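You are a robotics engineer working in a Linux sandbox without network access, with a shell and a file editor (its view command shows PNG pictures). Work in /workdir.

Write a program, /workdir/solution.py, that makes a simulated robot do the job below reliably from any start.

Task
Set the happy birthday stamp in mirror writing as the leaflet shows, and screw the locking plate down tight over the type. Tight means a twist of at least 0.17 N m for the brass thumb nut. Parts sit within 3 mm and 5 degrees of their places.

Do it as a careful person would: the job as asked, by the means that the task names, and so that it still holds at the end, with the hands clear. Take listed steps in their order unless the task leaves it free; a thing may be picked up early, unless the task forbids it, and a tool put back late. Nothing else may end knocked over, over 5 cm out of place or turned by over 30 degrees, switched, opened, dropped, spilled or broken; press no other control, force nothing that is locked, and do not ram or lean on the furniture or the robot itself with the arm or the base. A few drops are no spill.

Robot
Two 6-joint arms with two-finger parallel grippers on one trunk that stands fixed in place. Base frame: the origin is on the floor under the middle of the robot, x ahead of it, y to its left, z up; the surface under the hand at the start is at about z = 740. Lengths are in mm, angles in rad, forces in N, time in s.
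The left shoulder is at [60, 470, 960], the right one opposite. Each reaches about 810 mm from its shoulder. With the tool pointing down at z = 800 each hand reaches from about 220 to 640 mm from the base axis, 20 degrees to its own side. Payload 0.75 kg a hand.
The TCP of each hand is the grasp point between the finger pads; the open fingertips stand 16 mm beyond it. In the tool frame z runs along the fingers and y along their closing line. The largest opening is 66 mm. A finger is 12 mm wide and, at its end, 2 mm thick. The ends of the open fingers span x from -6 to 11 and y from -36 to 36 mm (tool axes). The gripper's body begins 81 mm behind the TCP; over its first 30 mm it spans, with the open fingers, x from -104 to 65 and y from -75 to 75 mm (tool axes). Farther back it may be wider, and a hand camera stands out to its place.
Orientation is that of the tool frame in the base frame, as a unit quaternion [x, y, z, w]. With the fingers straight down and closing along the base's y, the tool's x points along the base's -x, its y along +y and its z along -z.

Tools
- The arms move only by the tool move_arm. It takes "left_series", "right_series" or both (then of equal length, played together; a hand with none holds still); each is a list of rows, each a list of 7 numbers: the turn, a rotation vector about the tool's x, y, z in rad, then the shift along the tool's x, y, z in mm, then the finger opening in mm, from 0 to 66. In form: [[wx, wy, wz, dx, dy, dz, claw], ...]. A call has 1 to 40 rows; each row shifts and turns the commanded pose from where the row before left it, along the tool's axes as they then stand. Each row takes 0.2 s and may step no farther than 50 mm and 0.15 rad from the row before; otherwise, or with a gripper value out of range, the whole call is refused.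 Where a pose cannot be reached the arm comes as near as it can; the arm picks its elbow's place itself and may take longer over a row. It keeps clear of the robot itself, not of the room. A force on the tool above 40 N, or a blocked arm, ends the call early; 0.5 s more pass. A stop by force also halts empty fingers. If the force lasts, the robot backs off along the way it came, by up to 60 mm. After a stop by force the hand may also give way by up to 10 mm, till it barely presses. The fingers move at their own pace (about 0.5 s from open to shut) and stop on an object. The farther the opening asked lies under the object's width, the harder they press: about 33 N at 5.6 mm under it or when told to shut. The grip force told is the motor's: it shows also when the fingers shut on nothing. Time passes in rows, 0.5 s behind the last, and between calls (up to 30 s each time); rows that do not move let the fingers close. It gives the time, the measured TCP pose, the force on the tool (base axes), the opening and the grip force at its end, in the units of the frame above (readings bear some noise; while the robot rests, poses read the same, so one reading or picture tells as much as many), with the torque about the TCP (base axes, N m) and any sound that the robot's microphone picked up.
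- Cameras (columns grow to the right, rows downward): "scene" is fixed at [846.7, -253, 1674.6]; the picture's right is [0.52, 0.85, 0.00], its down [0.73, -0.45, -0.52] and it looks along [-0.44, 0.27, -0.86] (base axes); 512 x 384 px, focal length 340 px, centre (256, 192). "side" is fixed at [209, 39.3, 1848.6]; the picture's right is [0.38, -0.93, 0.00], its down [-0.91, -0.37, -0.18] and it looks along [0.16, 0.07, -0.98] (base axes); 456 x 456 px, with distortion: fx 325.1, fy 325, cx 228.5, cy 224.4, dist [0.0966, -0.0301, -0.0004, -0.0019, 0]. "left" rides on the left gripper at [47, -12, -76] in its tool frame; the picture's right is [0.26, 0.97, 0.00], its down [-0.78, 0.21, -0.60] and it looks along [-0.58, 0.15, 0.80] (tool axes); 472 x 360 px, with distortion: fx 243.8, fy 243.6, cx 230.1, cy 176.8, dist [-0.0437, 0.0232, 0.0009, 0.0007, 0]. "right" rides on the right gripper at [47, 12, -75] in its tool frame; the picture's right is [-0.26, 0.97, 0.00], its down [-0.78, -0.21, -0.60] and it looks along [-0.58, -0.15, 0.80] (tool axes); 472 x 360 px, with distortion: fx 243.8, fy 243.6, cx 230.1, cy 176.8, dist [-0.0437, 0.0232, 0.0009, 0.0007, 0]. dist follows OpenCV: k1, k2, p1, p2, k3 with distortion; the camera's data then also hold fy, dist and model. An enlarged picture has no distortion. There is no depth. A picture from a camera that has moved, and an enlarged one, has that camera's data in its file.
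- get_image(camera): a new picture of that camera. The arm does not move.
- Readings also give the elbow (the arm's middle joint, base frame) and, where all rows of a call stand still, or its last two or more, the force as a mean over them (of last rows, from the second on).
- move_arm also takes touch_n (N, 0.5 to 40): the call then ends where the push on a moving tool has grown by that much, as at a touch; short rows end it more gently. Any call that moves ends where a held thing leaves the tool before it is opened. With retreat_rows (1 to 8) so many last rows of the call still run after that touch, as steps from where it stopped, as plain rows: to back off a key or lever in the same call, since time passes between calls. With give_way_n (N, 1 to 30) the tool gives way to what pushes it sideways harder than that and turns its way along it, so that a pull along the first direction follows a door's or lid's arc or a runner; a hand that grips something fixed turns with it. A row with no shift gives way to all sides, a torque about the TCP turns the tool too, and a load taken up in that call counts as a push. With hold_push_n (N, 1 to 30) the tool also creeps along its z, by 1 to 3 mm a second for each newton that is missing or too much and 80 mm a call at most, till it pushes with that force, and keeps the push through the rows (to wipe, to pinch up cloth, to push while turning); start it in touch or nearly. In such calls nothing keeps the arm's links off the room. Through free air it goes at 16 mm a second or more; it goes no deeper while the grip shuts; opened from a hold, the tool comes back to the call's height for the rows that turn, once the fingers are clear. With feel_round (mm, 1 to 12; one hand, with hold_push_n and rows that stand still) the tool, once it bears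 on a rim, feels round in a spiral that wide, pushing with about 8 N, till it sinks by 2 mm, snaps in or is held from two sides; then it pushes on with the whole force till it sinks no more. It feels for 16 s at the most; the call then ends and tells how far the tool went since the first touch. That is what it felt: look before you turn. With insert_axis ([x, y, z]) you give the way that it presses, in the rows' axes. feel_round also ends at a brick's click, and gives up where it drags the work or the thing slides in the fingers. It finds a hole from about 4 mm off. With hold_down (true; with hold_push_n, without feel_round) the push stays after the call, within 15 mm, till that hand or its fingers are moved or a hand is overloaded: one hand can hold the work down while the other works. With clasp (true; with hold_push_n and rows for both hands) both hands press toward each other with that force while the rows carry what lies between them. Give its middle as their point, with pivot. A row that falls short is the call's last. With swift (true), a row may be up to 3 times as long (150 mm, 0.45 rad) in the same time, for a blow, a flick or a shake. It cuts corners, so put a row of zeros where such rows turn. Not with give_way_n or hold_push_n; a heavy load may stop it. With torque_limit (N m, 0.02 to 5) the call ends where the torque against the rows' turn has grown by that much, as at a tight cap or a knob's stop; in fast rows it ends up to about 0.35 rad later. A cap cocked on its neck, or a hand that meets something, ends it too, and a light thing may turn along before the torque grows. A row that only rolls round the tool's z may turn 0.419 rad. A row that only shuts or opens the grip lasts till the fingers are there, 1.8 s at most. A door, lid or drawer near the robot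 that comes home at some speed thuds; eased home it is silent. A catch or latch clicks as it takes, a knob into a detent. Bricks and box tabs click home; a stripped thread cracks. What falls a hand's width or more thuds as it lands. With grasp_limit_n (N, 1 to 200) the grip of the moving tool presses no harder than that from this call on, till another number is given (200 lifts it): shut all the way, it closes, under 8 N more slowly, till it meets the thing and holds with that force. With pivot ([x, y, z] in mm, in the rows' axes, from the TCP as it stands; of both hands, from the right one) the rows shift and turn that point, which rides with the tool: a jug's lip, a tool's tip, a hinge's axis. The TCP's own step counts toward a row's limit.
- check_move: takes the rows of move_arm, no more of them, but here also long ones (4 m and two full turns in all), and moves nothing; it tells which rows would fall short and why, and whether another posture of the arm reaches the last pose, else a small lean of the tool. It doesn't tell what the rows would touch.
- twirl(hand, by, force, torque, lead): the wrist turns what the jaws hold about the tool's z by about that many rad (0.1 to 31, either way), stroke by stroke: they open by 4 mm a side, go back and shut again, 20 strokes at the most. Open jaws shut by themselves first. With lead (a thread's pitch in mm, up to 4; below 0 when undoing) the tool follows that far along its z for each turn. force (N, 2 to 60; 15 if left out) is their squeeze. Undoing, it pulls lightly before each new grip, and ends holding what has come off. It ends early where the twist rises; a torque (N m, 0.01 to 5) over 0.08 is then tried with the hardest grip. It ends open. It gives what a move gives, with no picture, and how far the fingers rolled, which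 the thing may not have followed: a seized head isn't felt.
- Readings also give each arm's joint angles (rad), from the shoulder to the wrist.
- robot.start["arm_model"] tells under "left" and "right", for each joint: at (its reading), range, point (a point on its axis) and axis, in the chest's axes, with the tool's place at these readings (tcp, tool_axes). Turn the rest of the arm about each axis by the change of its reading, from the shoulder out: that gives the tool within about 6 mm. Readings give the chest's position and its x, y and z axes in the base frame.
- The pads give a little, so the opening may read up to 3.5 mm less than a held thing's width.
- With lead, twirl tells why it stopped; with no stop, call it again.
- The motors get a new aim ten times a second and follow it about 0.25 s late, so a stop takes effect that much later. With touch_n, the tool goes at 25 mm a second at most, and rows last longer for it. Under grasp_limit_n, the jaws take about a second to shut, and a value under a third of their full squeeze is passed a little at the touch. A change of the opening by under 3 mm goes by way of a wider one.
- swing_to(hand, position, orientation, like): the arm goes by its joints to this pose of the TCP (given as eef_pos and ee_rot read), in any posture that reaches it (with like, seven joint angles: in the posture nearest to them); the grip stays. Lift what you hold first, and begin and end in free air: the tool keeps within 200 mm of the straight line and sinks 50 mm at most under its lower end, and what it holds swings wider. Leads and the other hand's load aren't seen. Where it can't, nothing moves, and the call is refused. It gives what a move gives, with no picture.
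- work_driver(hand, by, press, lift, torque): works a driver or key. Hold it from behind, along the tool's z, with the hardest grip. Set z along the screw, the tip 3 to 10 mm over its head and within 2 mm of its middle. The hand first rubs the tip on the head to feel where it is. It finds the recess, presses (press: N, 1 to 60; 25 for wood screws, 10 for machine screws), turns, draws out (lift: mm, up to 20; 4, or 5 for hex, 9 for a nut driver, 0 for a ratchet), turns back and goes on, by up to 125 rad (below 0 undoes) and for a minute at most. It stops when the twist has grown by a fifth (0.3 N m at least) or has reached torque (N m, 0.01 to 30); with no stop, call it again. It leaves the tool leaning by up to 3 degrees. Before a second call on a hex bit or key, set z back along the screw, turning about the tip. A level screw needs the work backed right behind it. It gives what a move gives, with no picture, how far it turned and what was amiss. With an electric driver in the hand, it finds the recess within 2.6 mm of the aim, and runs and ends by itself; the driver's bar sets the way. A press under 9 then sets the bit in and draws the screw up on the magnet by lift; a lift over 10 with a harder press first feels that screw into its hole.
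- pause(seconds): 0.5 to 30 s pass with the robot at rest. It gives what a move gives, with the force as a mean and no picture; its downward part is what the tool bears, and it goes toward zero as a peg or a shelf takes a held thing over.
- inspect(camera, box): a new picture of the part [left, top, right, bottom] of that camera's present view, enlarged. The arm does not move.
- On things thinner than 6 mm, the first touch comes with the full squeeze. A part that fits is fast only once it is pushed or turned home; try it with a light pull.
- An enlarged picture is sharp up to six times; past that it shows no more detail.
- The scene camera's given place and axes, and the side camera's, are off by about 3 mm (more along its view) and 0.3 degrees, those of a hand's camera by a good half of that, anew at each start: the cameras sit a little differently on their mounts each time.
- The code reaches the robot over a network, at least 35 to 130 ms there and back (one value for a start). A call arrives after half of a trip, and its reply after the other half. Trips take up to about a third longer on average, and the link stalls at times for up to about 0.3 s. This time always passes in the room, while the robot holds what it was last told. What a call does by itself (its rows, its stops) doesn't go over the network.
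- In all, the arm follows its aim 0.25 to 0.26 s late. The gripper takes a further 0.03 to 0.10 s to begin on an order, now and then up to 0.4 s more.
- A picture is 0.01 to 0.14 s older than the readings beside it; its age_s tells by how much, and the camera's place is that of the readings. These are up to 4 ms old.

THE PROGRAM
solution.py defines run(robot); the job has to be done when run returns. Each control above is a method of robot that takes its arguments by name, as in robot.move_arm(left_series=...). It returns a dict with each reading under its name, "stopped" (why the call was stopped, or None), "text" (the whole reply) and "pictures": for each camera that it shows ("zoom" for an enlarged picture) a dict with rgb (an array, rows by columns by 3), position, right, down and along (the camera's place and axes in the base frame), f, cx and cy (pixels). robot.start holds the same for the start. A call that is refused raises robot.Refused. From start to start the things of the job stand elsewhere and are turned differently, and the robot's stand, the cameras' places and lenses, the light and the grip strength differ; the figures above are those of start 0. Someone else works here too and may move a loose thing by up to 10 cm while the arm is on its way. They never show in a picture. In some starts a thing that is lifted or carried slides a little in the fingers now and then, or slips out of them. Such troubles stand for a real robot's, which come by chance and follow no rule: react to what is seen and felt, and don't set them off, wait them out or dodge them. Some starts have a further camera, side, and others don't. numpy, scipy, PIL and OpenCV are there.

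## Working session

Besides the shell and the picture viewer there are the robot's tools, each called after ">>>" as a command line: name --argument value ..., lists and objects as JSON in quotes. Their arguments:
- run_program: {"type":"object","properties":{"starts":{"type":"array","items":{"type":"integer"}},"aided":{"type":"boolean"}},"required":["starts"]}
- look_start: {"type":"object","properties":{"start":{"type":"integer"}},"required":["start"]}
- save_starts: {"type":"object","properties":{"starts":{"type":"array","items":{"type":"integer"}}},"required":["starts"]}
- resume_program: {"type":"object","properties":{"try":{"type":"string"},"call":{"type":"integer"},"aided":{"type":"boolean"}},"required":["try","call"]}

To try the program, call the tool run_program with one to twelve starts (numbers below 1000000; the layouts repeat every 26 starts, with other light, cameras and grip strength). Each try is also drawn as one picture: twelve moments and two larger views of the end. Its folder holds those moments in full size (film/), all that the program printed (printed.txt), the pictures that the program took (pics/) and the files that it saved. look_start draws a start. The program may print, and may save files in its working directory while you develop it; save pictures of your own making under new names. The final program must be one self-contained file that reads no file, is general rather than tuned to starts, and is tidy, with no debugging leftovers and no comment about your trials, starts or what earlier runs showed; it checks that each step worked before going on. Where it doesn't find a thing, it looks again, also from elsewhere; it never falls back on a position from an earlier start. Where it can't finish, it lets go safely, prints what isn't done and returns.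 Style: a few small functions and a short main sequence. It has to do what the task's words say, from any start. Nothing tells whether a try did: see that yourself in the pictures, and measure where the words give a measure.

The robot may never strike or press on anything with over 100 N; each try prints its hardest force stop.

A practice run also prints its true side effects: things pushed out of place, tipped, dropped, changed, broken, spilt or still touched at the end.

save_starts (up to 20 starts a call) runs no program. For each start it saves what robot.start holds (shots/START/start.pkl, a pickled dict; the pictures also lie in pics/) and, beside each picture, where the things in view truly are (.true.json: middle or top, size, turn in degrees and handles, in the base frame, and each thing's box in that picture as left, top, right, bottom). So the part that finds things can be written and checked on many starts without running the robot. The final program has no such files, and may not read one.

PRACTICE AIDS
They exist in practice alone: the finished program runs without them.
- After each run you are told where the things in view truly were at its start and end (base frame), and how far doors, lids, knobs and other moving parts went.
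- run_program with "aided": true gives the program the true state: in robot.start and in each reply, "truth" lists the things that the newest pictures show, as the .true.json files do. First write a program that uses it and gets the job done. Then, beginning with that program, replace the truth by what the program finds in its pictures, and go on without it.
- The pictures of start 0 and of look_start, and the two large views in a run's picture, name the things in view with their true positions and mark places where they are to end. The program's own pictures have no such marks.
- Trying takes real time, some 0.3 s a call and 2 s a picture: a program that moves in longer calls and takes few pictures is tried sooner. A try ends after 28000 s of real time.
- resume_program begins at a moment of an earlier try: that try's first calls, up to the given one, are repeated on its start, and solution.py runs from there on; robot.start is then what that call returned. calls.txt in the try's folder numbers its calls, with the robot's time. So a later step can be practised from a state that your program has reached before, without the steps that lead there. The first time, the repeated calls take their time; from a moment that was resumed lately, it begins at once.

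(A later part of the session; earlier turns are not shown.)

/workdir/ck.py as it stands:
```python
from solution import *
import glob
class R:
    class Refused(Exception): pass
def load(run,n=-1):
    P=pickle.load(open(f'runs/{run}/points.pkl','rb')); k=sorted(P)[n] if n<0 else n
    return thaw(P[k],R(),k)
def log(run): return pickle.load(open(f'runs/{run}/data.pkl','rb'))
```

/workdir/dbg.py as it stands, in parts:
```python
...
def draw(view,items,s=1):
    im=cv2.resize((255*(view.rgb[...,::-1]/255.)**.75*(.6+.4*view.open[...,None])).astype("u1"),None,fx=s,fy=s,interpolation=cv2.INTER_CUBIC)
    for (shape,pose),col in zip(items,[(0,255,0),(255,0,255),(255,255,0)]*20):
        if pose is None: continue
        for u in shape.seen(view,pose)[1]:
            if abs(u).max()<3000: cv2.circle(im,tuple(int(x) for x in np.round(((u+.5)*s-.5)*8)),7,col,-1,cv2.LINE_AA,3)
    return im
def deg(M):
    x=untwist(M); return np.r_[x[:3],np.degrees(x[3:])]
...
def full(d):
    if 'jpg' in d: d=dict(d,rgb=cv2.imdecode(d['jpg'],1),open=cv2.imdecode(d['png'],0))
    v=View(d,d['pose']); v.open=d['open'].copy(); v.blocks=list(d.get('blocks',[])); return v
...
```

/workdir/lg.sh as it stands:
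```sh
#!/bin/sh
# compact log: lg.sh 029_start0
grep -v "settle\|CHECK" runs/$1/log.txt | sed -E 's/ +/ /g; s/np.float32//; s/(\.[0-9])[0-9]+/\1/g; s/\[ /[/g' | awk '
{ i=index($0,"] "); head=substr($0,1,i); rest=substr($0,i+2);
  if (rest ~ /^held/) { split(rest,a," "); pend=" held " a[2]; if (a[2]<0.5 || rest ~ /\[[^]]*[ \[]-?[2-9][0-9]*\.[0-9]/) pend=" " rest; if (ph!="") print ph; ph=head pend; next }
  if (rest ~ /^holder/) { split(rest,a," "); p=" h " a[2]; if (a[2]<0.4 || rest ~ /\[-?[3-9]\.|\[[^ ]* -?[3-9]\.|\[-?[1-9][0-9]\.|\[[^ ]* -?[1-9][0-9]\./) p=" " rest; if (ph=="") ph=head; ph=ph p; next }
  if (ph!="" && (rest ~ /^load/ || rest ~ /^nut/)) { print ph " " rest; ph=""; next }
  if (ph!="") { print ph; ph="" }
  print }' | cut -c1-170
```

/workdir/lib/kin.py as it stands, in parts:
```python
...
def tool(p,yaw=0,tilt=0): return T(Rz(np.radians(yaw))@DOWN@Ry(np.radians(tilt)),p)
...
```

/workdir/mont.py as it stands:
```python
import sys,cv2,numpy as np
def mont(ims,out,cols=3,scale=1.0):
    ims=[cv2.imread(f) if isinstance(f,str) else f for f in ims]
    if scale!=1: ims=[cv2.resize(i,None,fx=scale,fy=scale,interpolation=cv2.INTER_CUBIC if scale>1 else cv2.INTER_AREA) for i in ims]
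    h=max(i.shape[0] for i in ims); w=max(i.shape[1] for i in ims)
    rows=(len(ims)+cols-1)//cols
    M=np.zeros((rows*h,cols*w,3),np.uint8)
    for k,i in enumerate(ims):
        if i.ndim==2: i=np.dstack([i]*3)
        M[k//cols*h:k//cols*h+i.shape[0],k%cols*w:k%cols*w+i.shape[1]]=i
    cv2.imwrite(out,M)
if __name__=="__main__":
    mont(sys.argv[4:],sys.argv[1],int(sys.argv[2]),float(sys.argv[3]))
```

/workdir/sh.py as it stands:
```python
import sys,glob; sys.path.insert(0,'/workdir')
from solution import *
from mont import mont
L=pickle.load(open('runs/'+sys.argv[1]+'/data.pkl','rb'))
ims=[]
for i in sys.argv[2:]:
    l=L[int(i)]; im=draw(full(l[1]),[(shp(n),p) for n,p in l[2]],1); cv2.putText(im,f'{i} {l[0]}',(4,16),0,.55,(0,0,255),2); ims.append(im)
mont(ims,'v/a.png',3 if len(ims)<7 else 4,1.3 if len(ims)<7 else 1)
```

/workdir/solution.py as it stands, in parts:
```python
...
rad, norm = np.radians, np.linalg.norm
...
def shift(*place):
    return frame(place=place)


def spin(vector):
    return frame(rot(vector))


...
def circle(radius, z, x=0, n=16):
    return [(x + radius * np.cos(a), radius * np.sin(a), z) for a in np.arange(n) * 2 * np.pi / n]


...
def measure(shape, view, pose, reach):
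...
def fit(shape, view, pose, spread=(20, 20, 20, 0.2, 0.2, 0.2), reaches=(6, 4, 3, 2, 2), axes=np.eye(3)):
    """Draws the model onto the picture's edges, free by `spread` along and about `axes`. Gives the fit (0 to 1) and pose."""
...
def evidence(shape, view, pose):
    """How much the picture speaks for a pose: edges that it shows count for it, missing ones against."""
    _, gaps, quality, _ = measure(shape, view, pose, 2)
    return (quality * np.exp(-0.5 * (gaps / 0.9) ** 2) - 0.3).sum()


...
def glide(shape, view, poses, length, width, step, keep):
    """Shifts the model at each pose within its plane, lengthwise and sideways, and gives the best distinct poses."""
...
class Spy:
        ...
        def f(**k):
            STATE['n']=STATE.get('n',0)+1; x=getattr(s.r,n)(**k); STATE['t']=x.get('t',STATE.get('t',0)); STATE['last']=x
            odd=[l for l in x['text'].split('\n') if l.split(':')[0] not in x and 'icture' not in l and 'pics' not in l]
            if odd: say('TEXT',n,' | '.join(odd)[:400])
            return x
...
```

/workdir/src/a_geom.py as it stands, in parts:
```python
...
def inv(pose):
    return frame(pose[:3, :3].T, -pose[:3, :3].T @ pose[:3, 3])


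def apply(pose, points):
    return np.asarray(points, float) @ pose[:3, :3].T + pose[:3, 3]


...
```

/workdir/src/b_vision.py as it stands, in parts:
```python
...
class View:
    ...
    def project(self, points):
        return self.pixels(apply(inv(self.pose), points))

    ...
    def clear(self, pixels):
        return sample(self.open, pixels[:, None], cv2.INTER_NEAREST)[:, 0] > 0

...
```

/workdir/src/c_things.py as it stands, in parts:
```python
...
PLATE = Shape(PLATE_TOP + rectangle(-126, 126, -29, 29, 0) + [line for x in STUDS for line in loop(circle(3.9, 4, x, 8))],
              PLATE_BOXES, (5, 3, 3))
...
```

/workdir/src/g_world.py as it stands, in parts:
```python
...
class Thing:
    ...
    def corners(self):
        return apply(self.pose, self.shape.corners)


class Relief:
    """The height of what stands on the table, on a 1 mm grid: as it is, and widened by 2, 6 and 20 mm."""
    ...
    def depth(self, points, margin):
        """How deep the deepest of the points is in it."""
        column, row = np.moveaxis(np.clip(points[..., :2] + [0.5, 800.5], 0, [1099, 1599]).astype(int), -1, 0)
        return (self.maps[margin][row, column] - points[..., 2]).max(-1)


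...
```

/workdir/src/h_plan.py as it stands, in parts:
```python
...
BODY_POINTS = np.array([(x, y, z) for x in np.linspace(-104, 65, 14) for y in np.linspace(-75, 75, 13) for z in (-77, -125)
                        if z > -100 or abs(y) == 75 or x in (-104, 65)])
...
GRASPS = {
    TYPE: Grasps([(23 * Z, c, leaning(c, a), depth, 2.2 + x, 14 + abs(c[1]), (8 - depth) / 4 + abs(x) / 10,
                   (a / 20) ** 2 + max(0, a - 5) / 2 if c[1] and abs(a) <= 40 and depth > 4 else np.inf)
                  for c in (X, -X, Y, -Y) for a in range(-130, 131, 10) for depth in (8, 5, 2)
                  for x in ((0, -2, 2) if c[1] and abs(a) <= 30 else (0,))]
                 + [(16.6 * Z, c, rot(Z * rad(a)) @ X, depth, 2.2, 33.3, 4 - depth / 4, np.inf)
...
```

View /workdir/v/b.png

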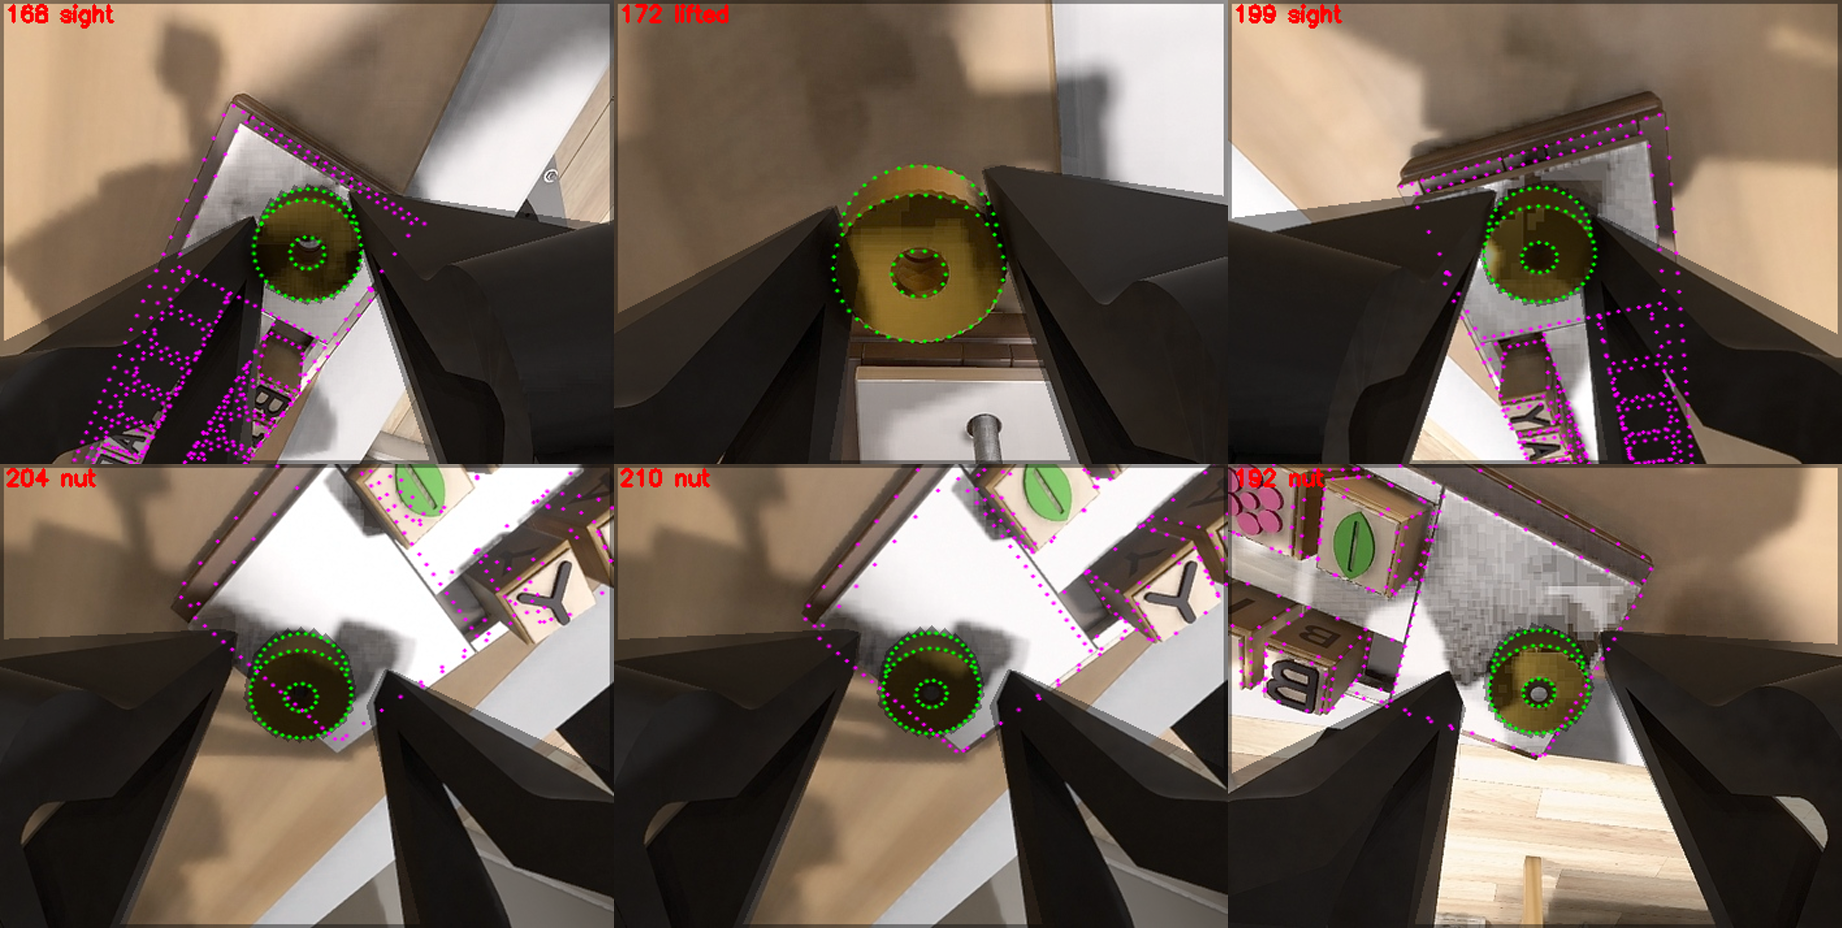

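View /workdir/v/a.png

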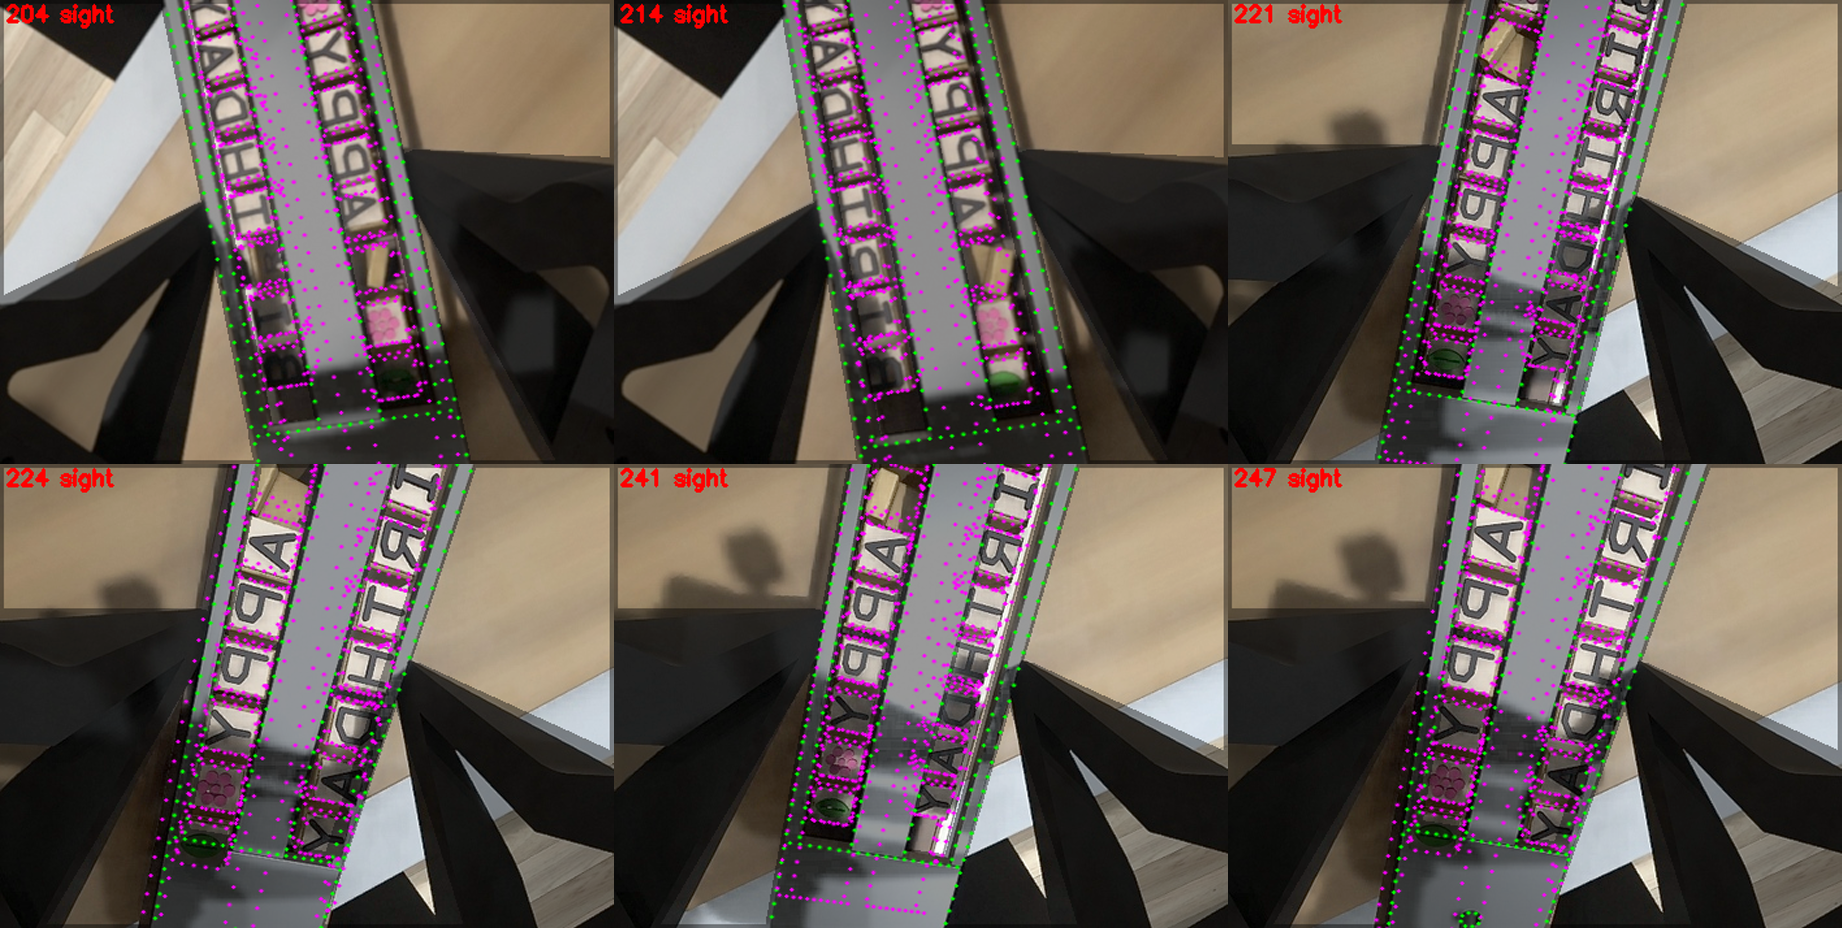

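```bash
cd /workdir; grep -n "SET H\|SET flower\|SET leaf" runs/030_start12/log.txt | cut -c1-100; for s in 15 19; do echo == $s; ./lg.sh 030_start$s | sed -n '/plan plate/,$p' | head -24; done; python - <<'E'
from ck import *
from mont import mont
L=log('030_start12'); ims=[]
for i in (195,196,200,201,202,203):
    im=draw(full(L[i][1]),[],1); cv2.putText(im,f'{i} {L[i][0]}',(4,16),0,.55,(0,0,255),2); ims.append(im)
mont(ims,'v/a.png',3,1.3)
E
```

```text
52:[58 t306 c132] SET H 0.52 [ 0.1   0.32 -0.1  -0.19  0.57  0.6 ] 0.93 H
79:[67 t364 c165] SET flower 0.54 [-0.35 -0.44  1.03 -0.46  0.21  0.16] 0.80 flower
122:[87 t490 c223] SET leaf 0.57 [-2.07 -0.42  1.48 -0.46  2.07 -0.26] 0.79 leaf
184:[109 t600 c284] SET flower 0.61 [ 0.85 -0.29  1.23 -0.5   0.37 -0.63] 0.83 flower
203:[116 t629 c303] SET leaf 0.61 [-0.42  0.15  0.94  0.18  0.11  0.66] 0.85 leaf
335:[177 t981 c453] SET H 0.58 [-0.45  0.04  1.02  0.19 -0.29  0.82] 0.83 H
== 15
[165 t900 c477] plan plate [586. -13. 759.] right 23.8 False tilt 23.2 358
[166 t923 c480] hover 0.8 [-4.1 -2.1 0.4 -0.7 -0.4 0.2]
[166 t931 c486] put [0.8 3.6 -5.2 0.3 0.3 0.3]
[167 t936 c490] hover 0.8 [0.7 2.9 0.4 -0.6 -0.3 -0.8]
[167 t936 c490] plan plate [567. -26. 759.] right 6.1 True tilt 35.3 268
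[168 t938 c492] hover 0.8 [0.9 -0.8 1.7 0.7 -0.1 -0.1]
[168 t947 c499] held 0.7 [-0.6 0.2 -2.7 0.0 9.3 0.2] 58.2
[169 t950 c501] held 0.6 [-0.3 -0.0 -0.8 0.0 3.5 -0.1] 58.2 holder 0.3 [2.5 11.7 0.5 -0.0 -0.0 0.8] load [-2.4 4.1 28.0 0.8 4.4 0.0]
[171 t960 c504] locate holder 0.6 [420.5 112.1 750.2 0.3 -0.0 79.9]
[171 t982 c507] held 0.6 [-0.8 0.0 -1.7 0.1 8.0 -0.0] 58.2 h 0.4 load [-0.1 2.2 35.5 0.5 8.3 0.2]
[172 t986 c509] held 0.6 h 0.5 load [0.3 2.3 26.7 -0.1 1.4 0.5]
[173 t990 c511] held 0.7 h 0.4 load [0.9 0.6 14.6 -0.3 1.0 -0.5]
[174 t994 c513] held 0.7 h 0.4 load [1.5 -0.4 12.1 -2.2 0.3 0.0]
[175 t999 c515] held 0.8 h 0.4 load [1.5 -1.9 12.0 -1.9 -0.3 -0.7]
[176 t1004 c517] held 0.7 holder 0.3 [1.9 -3.3 0.5 0.0 -0.0 -0.3] load [1.6 0.0 10.9 -3.0 -0.4 -0.1]
[177 t1008 c519] held 0.5 h 0.4 load [2.3 -0.5 10.8 -3.6 -0.9 -0.2]
[178 t1012 c521] held 0.6 [0.2 -0.0 4.0 0.4 0.8 -0.3] 58.3 h 0.4 load [2.8 -0.5 11.9 -3.6 -0.2 0.0]
[179 t1017 c522] stopped stopped in row 17 (right hand): the force on the tool passed its limit at 45 N (the readings are from after the stop); the commanded pose is now 
[179 t1018 c524] held 0.5 h 0.4 load [3.5 -0.7 11.5 -3.8 0.1 -0.0]
[180 t1022 c526] held 0.6 h 0.4 load [2.9 -1.0 12.5 -5.0 -0.2 0.0]
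[181 t1027 c528] held 0.6 h 0.4 load [3. -0.5 13.2 -4.2 -0.4 -0.0]
[182 t1031 c530] held 0.6 holder 0.3 [-0.6 -2.0 -0.7 -0.0 0.1 0.1] load [3.1 1. 12.3 -4.6 -0.2 -0.2]
[183 t1034 c531] stopped stopped in row 11 (right hand): the force on the tool passed its limit at 47 N (the readings are from after the stop); the commanded pose is now 
[183 t1035 c533] held 0.7 h 0.5 load [2.7 -0.2 12.3 -5.4 0.0 0.1 ]
== 19
[154 t804 c428] plan plate [588. 103. 759.] left 6.8 True tilt 30.0 116
[154 t814 c430] resync [0.3 15.2 -24.5 -1.6 6.6 2.8]
[155 t814 c432] hover 0.8 [-11.9 1.4 1.5 0.1 1.0 0.2]
[155 t814 c432] plan plate [586. 91. 761.] left 7.3 True tilt 31.0 116
[156 t816 c434] hover 0.8 [0.3 0.1 -0.5 -0.2 -0.3 0.0]
[156 t826 c441] held 0.6
[157 t828 c443] held 0.7 h 0.6 load [1.3 -1.6 36.8 0.2 -0.1 0.1]
[158 t831 c445] held 0.7 h 0.6 load [1.8 -0.1 27.8 -0.1 -0.0 0. ]
[159 t835 c447] held 0.5 holder 0.6 [-1.8 -3.0 -0.0 0.3 0.1 -0.2] load [-0.9 -0.5 12.9 0.2 -1.3 0.1]
[160 t840 c449] held 0.5 h 0.6 load [-0.3 -0.8 0.0 0.5 -1.5 0.1]
[161 t844 c452] h 0.7
[162 t844 c452] SET plate 0.8 [-0.9 -1.0 0.2 0.2 0.0 0.1] 0 None
[162 t844 c452] plan nut [573. -227. 743.] right 1.2 True tilt 0.7 99
[163 t853 c455] hover 0.6 [-0.7 -3.1 8.3 0.6 0.4 -0.0]
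[163 t859 c460] held 0.5
[164 t864 c462] held 0.6 h 0.4 load [-1.8 -0.9 25.7 0.0 0.0 0.3 ]
[165 t866 c464] held 0.6 h 0.4 load [0.2 0.1 3.4 -0.2 -0.1 -0.2]
[166 t871 c466] held 0.5 holder 0.3 [1.9 2.3 -0.1 0.0 0.2 -0.8 ] load [3.4 1.0 -7.8 -0.8 -0.3 -0.5]
[167 t873 c467] rest 0 1.5
[167 t875 c469] held 0.4 [-0.4 0. -0.1 0.0 -0.1 0. ] 23.4
[167 t875 c469] rest 0 1.2
[167 t878 c470] put [0.7 -0.1 -0.2 -0.0 -0.2 0.1]
[168 t883 c474] hover 0.6 [0.9 -0.4 -1.3 -0.5 -0.7 -0. ]
[168 t883 c474] plan nut [354. -4. 753.] right 0.7 True tilt 0.9 176
```

View /workdir/v/a.png

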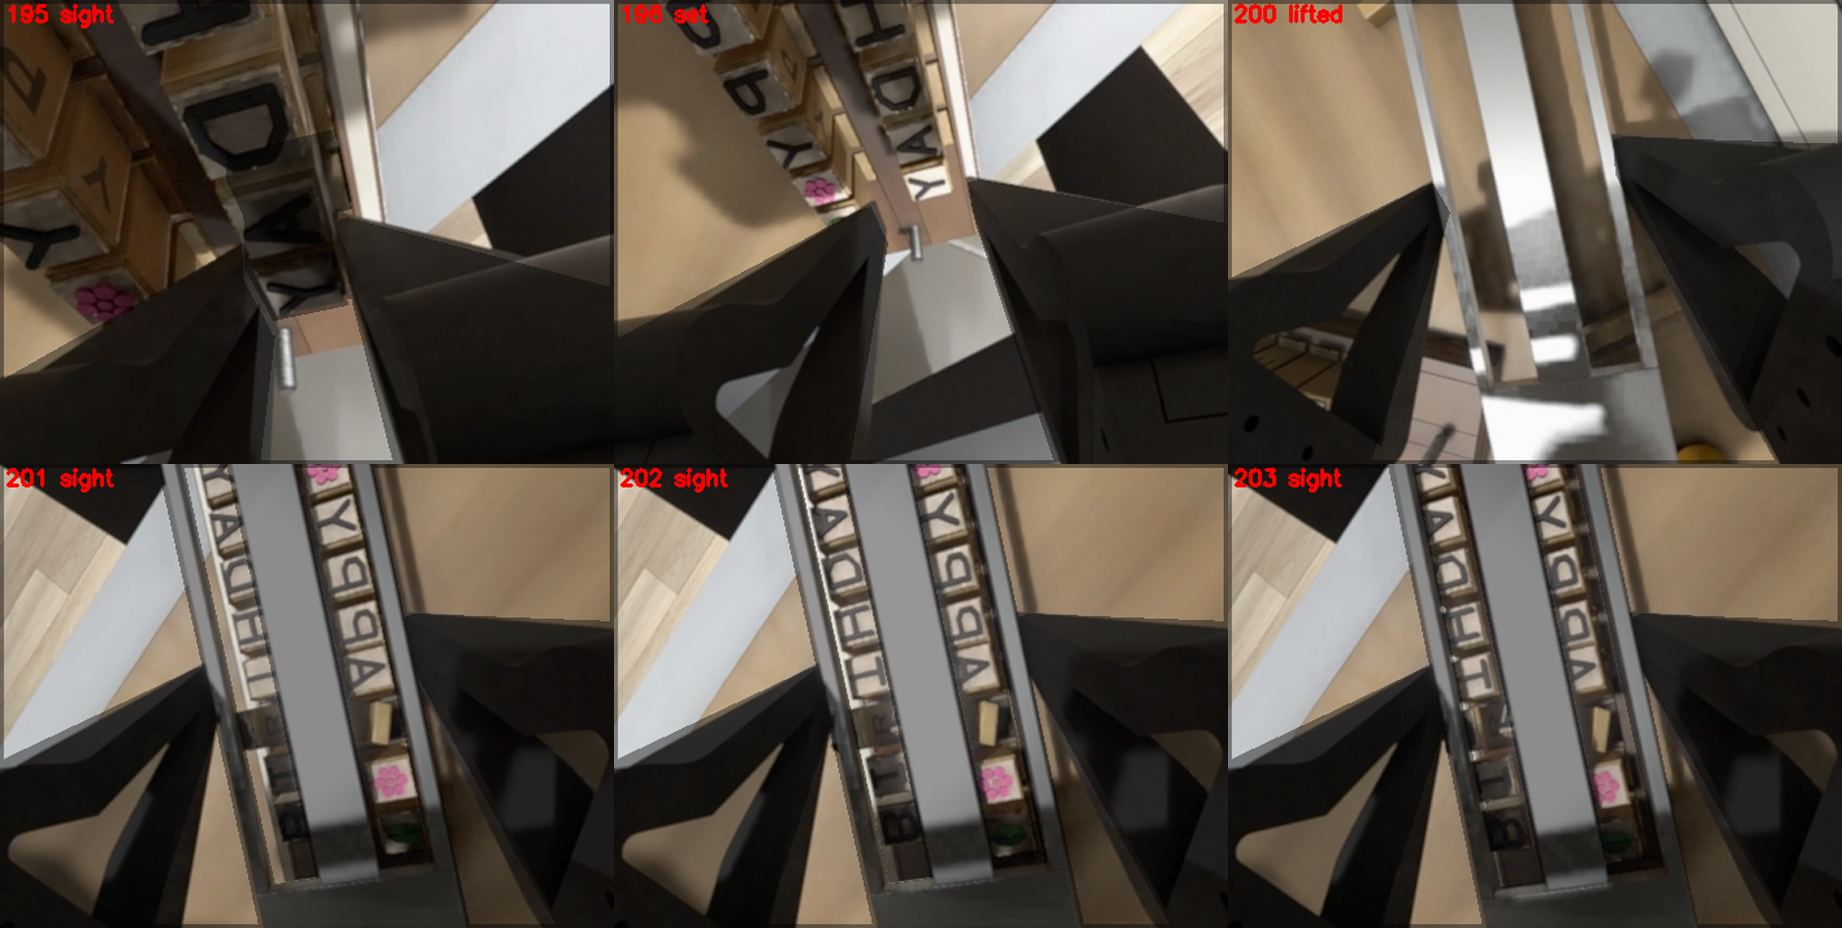

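```bash
cd /workdir; cat > an35.py <<'E'
from ck import *
from mont import mont
import sys
L=log(sys.argv[1]); px=np.array(eval(sys.argv[2])); ims=[]; H=None
for i,l in enumerate(L):
    if l[0]=='sight': H=l[2][1][1]
    if i>=int(sys.argv[3]) and i<=int(sys.argv[4]) and H is not None and l[0] in sys.argv[5].split(','):
        v=full(l[1]); p=apply(H,px); u=v.project(p); loc=apply(inv(v.pose),p)
        if loc[2]>0 and (u>20).all() and (u<v.size-20).all() and v.clear(u[None])[0]:
            s=v.focal/loc[2]; r=int(32*s); im=cv2.getRectSubPix(draw(v,[]),(2*r,2*r),tuple(u.astype(float))); im=cv2.resize(im,(180,180)); cv2.putText(im,f'{i}',(4,16),0,.55,(0,0,255),2); ims.append(im)
print(len(ims)); mont(ims[:40],'v/a.png',10,1)
E
python an35.py 030_start12 "(33.6,16.8,38)" 57 202 set
```

```text
10
```

View /workdir/v/a.png

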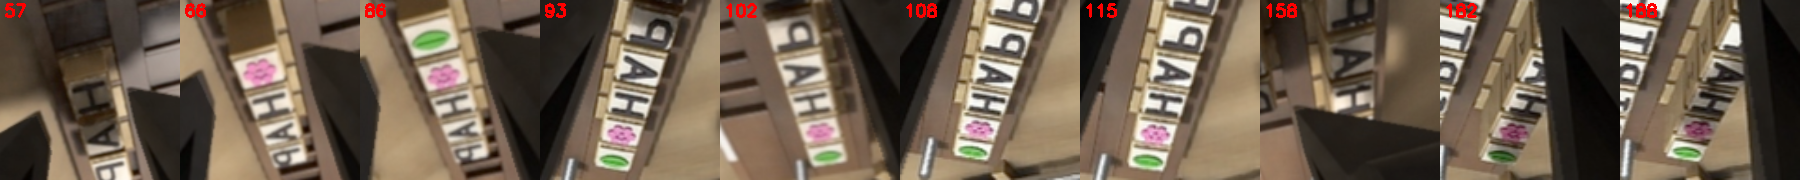

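```bash
cd /workdir; cat > an36.py <<'E'
from ck import *
b=load('030_start12'); L=log('030_start12')
print(len(b.placed), deg(b.holder))
G=GRASPS[PLATE]
rel=Relief(list(Thing(b.stamp,b.holder).corners().reshape(-1,8,3)))
for i,k in ((197,358),(199,268)):
    pose=L[i][2][0][1]; tool=pose@G.poses[k]
    pts=apply(tool,BODY_POINTS)
    print(i,deg(pose),[rel.depth(pts,m).round(1) for m in range(4)], tool[:3,0], apply(inv(b.holder),pts[np.argmin(pts[:,2])]))
    print(apply(inv(tool),apply(b.holder,[(33.6,16.8,45.5),(50.4,16.8,45.5),(16.8,16.8,45.5),(67,16.8,45.5)])))
E
python an36.py;  python sh.py 030_start12 190 194 197 198 199 200; ./lg.sh 030_start12 | sed -n '/^\[18[89]/,/^\[197/p'
```

```text
17 [406.47 -40.8  748.6    0.     0.   -40.48]
197 [595.44 -18.69 760.05  -0.59  -0.79  89.06] [np.float64(-47.8), np.float64(-38.3), np.float64(-38.3), np.float64(-31.2)] [-0.06  0.94  0.34] [161.75 -74.07  43.38]
[[  42.23 -114.56  -35.33]
 [  31.2  -101.92  -36.3 ]
 [  53.26 -127.19  -34.37]
 [  20.31  -89.43  -37.26]]
199 [595.12 -29.27 761.74  -0.08  -0.96  71.68] [np.float64(-9.6), np.float64(-9.6), np.float64(-9.6), np.float64(3.9)] [0.25 0.77 0.58] [122.72 -35.36  26.95]
[[ -26.27 -137.68  -44.81]
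 [ -31.51 -122.12  -48.38]
 [ -21.03 -153.24  -41.24]
 [ -36.68 -106.75  -51.9 ]]
[188 t1031 c483] h 0.6
[189 t1031 c483] SET A 0.6 [-0.2 0.2 -0.8 -0.2 -0.0 -0.3] 0.8 A
[189 t1031 c483] plan Y [627. -184. 768.] right 6.7 True tilt 20.8 326
[190 t1041 c486] hover 0.3 [-1.1 3.7 1.2 0.2 -1.1 -0.8]
[191 t1041 c486] plan Y [632. -185. 767.] right 6.8 True tilt 21.2 326
[192 t1049 c488] hover 0.4 [-0.2 -0.5 0.4 -0.1 0.8 0.3]
[192 t1054 c492] held 0.5
[193 t1059 c494] held 0.5 h 0.5 load [0.2 0.3 38.2 -0.5 -0.1 -0.1]
[194 t1061 c496] held 0.5 h 0.5 load [0.0 1.2 8.3 0.2 -0.4 -0.3]
[195 t1066 c498] held 0.5 h 0.5 load [-0.8 0.2 -0.2 -0.2 -0.3 0.1]
[196 t1069 c501] h 0.5
[197 t1069 c501] SET Y 0.5 [-0.5 0.8 0.1 1.2 0.5 -0.3] 0.9 Y
```

View /workdir/v/a.png

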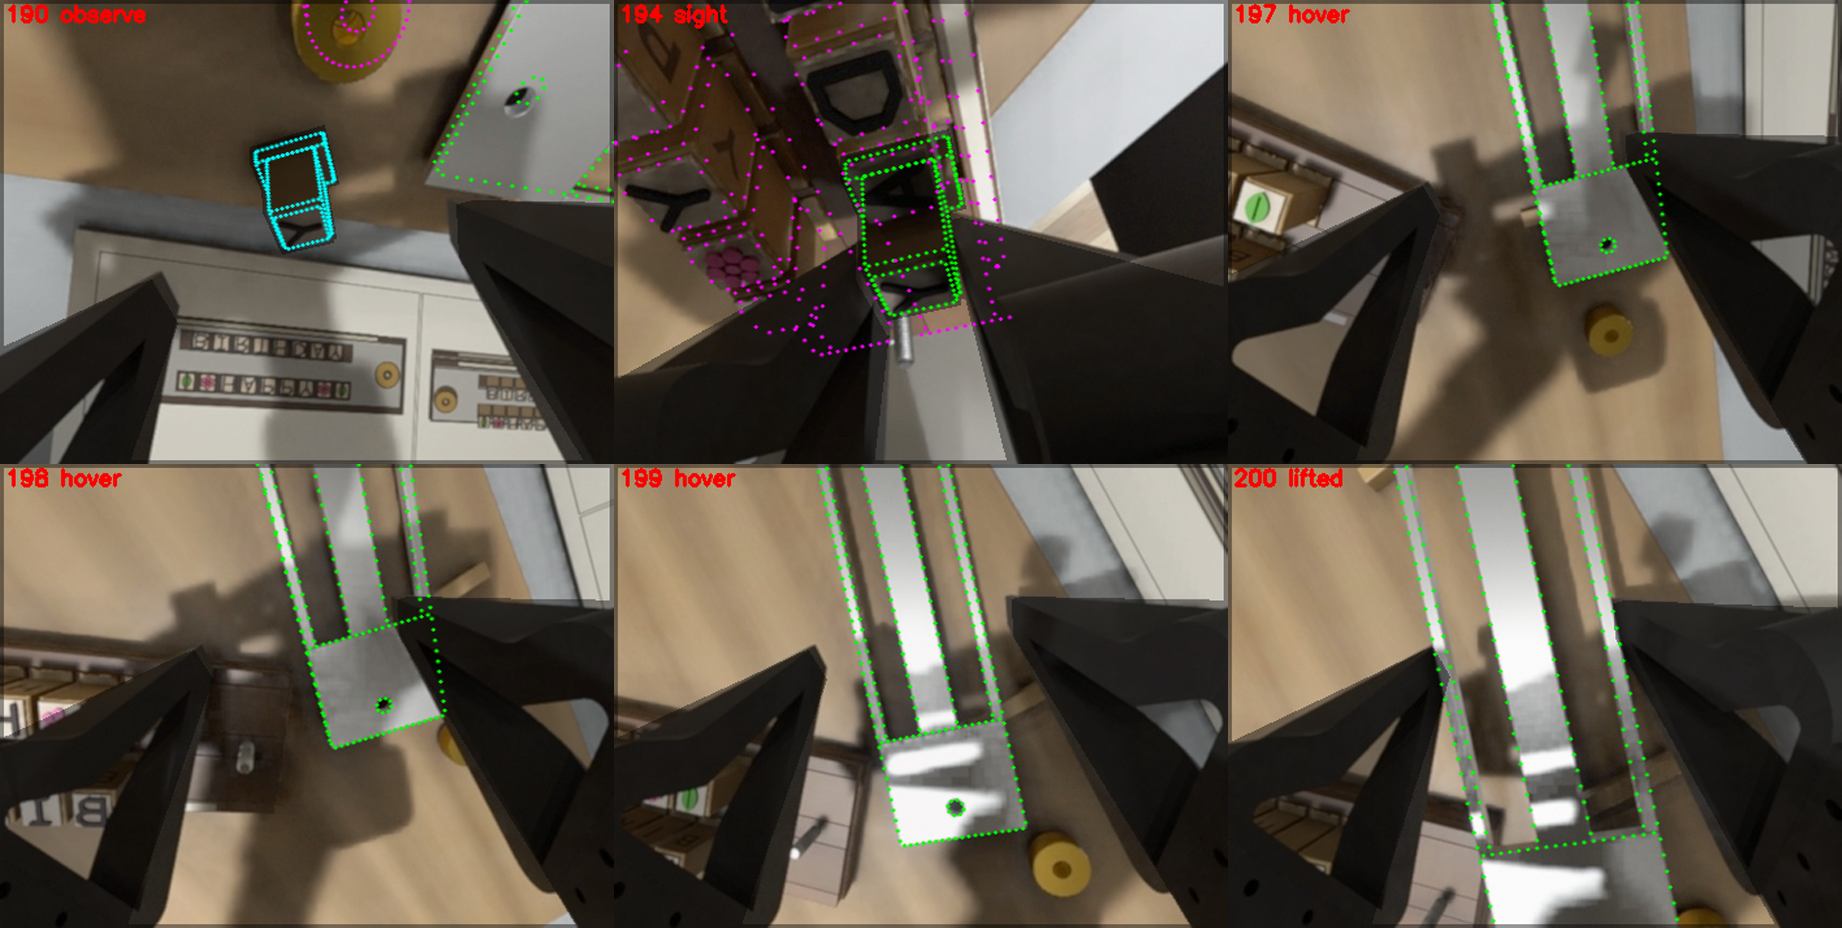

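```bash
cd /workdir; cat > an37.py <<'E'
from ck import *
import solution as S, sys
from mont import mont
class B: pass
ims=[]
for run,idx in (('030_start7',(168,199,204,208,210)),('030_start19',(165,170,180,190))):
  L=log(run); b=load(run)
  for i in idx:
    l=L[i]
    if l[0] not in('sight','nut'): print(i,l[0]); continue
    v=full(l[1]); old=l[2][1][1]; stamp=b.stamp; point=l[2][0][1][:3,3]
    poses = [shift(*point) @ spin(Z * angle) @ shift(*-point) @ old for angle in rad(np.arange(-9, 9.1, 1.5))]
    poses = [old] + glide(stamp, v, poses, 8, 8, 1, 4)
    found = [fit(stamp, v, pose, (2, 2, .7, 0.008, 0.008, 0.02), (4, 3, 2, 2)) for pose in poses]
    sc,p=max(found,key=lambda f:evidence(stamp,v,f[1]))
    _,g,q,k=measure(stamp,v,p,2)
    print(run,i,len(stamp.points),len(k),round(sc,2),(q*np.exp(-.5*(g/.8)**2)).mean().round(2),[round(evidence(stamp,v,f[1])) for f in found],deg(inv(old)@p))
    im=draw(v,[],1)
    for u,h in zip(v.project(apply(p,stamp.points[k])),q*np.exp(-.5*(g/.8)**2)): cv2.circle(im,tuple(np.round(u).astype(int)),1,(0,255,0) if h>.35 else (0,0,255),-1)
    ims.append(im)
mont(ims[:9],'v/a.png',3,1.3)
E
python an37.py; ./lg.sh 030_start19 | sed -n '/^\[168/,$p' | head -60
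```

```text
030_start7 168 1480 132 0.45 0.63 [47, 35, 40, 36, 33] [-0.   -0.05 -0.07 -0.01 -0.01  0.03]
030_start7 199 1480 165 0.53 0.6 [52, 52, 52, 28, 32] [-0.07  0.11 -0.03  0.12 -0.01  0.07]
030_start7 204 1480 139 0.33 0.44 [-12, 24, 19, 7, 2] [-4.51 -1.91 -0.2  -0.14  0.13 -0.37]
030_start7 208 1480 130 0.3 0.42 [-7, 19, 9, 11, 1] [-1.31 -0.9   0.22 -0.12 -0.04  1.34]
030_start7 210 1480 145 0.36 0.46 [27, 27, 15, 18, 0] [-0.11  0.1  -0.06 -0.14  0.19  0.03]
030_start19 165 1480 134 0.42 0.58 [41, 41, 37, 25, 9] [-0.01 -0.11  0.12  0.23  0.06  0.06]
030_start19 170 1480 121 0.41 0.63 [41, 41, 44, 37, 20] [ 0.15 -1.05  0.08 -0.32 -0.12  0.74]
030_start19 180 1480 190 0.62 0.62 [66, 66, 66, 26, -1] [ 0.02  0.09 -0.06 -0.16  0.28 -0.04]
030_start19 190 1480 306 0.24 0.24 [-46, -17, -13, -15, -23] [  6.47 -13.71   0.22   0.12  -0.01   3.  ]
[168 t883 c474] hover 0.6 [0.9 -0.4 -1.3 -0.5 -0.7 -0. ]
[168 t883 c474] plan nut [354. -4. 753.] right 0.7 True tilt 0.9 176
[169 t888 c476] hover 0.6 [-3.1 1.0 0.3 0.4 -0. 0.0]
[169 t893 c480] held 0.6
[170 t895 c482] held 0.6 holder 0.4 [9.2 0.3 0.4 -0.0 -0.0 -0.8] load [-9.0 1.0 24.4 -0.0 -0.5 0.9]
[171 t898 c484] held 0.6 holder 0.3 [0.1 -0.5 0.1 0.0 -0.0 0.3] load [0.5 -1.9 0.2 -0.4 -0.6 -0.1 ]
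[172 t902 c486] held 0.6 h 0.4 load [-2.3 1.9 -4.6 0.2 -0.4 -0.1]
[173 t906 c489] held 0.6 holder 0.3 [0.3 0.5 0.2 0.1 -0.1 -0.0] load [0.1 -0.2 0.0 -0.0 -0.3 0.0]
[174 t910 c491] held 0.6 holder 0.3 [0.4 0.1 0.0 0.0 0.0 0.0] load [-1.2 1.0 -1.7 0.1 0.1 0.4]
[175 t914 c494] held 0.6 holder 0.3 [0.1 0.1 0.0 0.1 0.0 -0.1] load [0.7 0.9 2.7 -0.1 -0.2 0.3]
[176 t918 c496] held 0.6 holder 0.3 [1.0 -0.1 0.5 0.1 -0.2 -0.0] load [-1.5 1.0 -4.8 -0.2 0.0 0.1]
[177 t925 c499] h 0.5 nut 0.5 [112. -1.0 30.3 0.5 0.1 0.6] [-1.3 -2.2 15.8]
[178 t931 c504] h 0.5 nut 0.5 [111.7 -1.7 29.1 -0.1 -0.1 -0.3] [-0.0 -0.4 17.7]
[179 t938 c506] stroke 2.7 23.6 0.1
[179 t943 c508] h 0.5 nut 0.5 [111.6 -1.6 28.7 -0.0 0.0 1.7] [-1.0 -3.4 15.3]
[180 t949 c513] h 0.6 nut 0.5 [111.5 -1.7 28.0 -0.4 -0.2 0.0] [-0.1 -0.6 17.6 ]
[181 t957 c515] stroke 2.7 23.3 0.0
[181 t961 c517] h 0.5 nut 0.5 [111.4 -1.6 27.8 -0.2 -0.2 1.4] [-1.3 -2.9 15.3]
[182 t966 c521] h 0.6 nut 0.5 [111.2 -2.1 27.4 -0.4 -0.1 -0.3] [-0.8 0.2 18.3]
[183 t974 c523] stroke 2.7 23.5 0.0
[183 t977 c525] h 0.5 nut 0.5 [112.1 -0.6 27.5 -0.1 -0.1 1.3] [-0.7 -1.5 14.1]
[184 t983 c529] h 0.6 nut 0.5 [112.4 -0.5 27.7 0.0 0. -0.0] [-1. -0.2 18.0]
[185 t988 c531] stroke 2.7 23.5 0.0
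[185 t993 c533] h 0.6 nut 0.5 [112.1 -0.6 26.8 0.0 -0.3 0.7] [-0.9 -1.3 15.0]
[186 t998 c537] h 0.6 nut 0.5 [112.2 -0.8 26.8 0.0 0.2 -0.1] [-0.2 -0.1 16.2]
[187 t1003 c541] h 0.6 nut 0.4 [112.2 -0.9 26.3 0.2 0.3 0.1] [-0.8 -0.3 19.1]
[188 t1009 c543] stroke 2.7 23.6 0.0
[188 t1013 c545] holder 0.2 [6.8 -21.1 0.2 0.0 -0.2 7.2] nut 0.1 [111.8 0.7 25.7 -0.0 -0.0 0. ] [-2.0 -6.8 15.5]
[189 t1017 c548] holder 0.2 [2.8 -16.5 0.0 -0.3 -0.1 4.1 ] nut 0.1 [114.8 -7.7 28.5 -0.0 0.2 0. ] [-9.9 -3.3 32.3]
[190 t1021 c551] holder 0.2 [2.1 -16.7 0.2 -0.2 -0.0 4.1] nut 0.1 [114.5 -6.4 30.1 -0.2 -0.1 -0. ] [-9.8 -2.2 36.9]
[191 t1025 c554] holder 0.2 [2.1 -16.5 0.1 -0.2 -0.0 4.2] nut 0.1 [113.2 -6.8 30.2 0.2 -0.1 -0. ] [-6.9 -2.6 31.7]
[192 t1032 c558] plan nut [529. 251. 743.] left 6.7 True tilt 9.4 166
[193 t1044 c561] hover 0.0 [-1.2 -3.6 0.5 0.6 0.6 -0.0]
[194 t1044 c561] look round visit
[195 t1050 c563] plan nut [477. 335. 747.] left 6.7 True tilt 9.4 23
[196 t1055 c565] hover 0.5 [-1.0 -2.8 4.1 -0.5 0.3 -0.0]
[196 t1060 c569] held 0.6
[197 t1067 c571] held 0.6 holder 0.3 [4.7 -12.2 0.6 -0.1 -0.1 0.3] load [1.2 -0.9 24.9 -0.0 -0.1 -0.0]
[199 t1073 c573] locate holder 0.6 [406.6 79.1 748.6 0.3 0.4 -104.6]
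[199 t1095 c575] held 0.6 h 0.4 load [-0.4 -2.2 26.9 0.1 0.3 -0.0]
[200 t1098 c577] held 0.6 holder 0.3 [-0.3 0.6 -0.0 -0.0 -0.0 -0.1] load [-0.5 0.4 5.7 0.4 0.2 0.0]
[201 t1100 c578] rest 1 5.2
[201 t1102 c580] held 0.5
[201 t1102 c580] rest 1 5.2
[201 t1104 c581] put [-0.2 -1.8 -2.1 -0.1 0.0 0.0]
[202 t1108 c585] hover 0.7 [-1. -0.5 -4.9 0.0 -0.3 0. ]
[202 t1108 c585] plan nut [475. -2. 749.] right 9.6 True tilt 9.8 122
[203 t1119 c588] hover 0.6 [-0.0 0.4 2.8 -0.5 -0.4 -0.0]
[203 t1124 c592] held 0.5
[204 t1128 c594] held 0.7 h 0.5 load [1.9 -0.0 17.7 -0.6 -0.2 0.3]
[205 t1130 c596] held 0.7 h 0.4 load [0.8 -1.1 2.0 -0.3 -0.3 0.1]
[206 t1135 c598] held 0.5 h 0.5 load [-1.5 0.8 -0.7 0.2 0.3 -0.0]
[207 t1138 c601] held 0.6 h 0.5 load [-0.0 -0.1 5.0 -0.3 -0.1 0.3 ]
[208 t1143 c603] held 0.5 h 0.4 load [-1.0 -0.0 -0.2 -0.4 0.2 0.1 ]
[209 t1147 c606] held 0.6 h 0.5 load [-1.4 -0.2 4.9 -0.2 -0.0 0.3]
[210 t1151 c608] held 0.5 h 0.4 load [-1.3 0.2 -0.7 0.1 -0.1 0.2 ]
[211 t1155 c611] held 0.5 h 0.5 load [-1.5 0.1 3.2 -0.3 -0.0 0.3]
[212 t1159 c613] held 0.5 h 0.4 load [0.0 0.9 -0.6 -0.6 -0.1 -0.1]
[213 t1163 c616] held 0.6 h 0.4 load [-0.4 0.2 1.0 -0.2 -0.0 -0.1]
[214 t1167 c618] held 0.6 h 0.4 load [-2.3 -3.2 -0.3 -0.2 0.0 0.3]
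```

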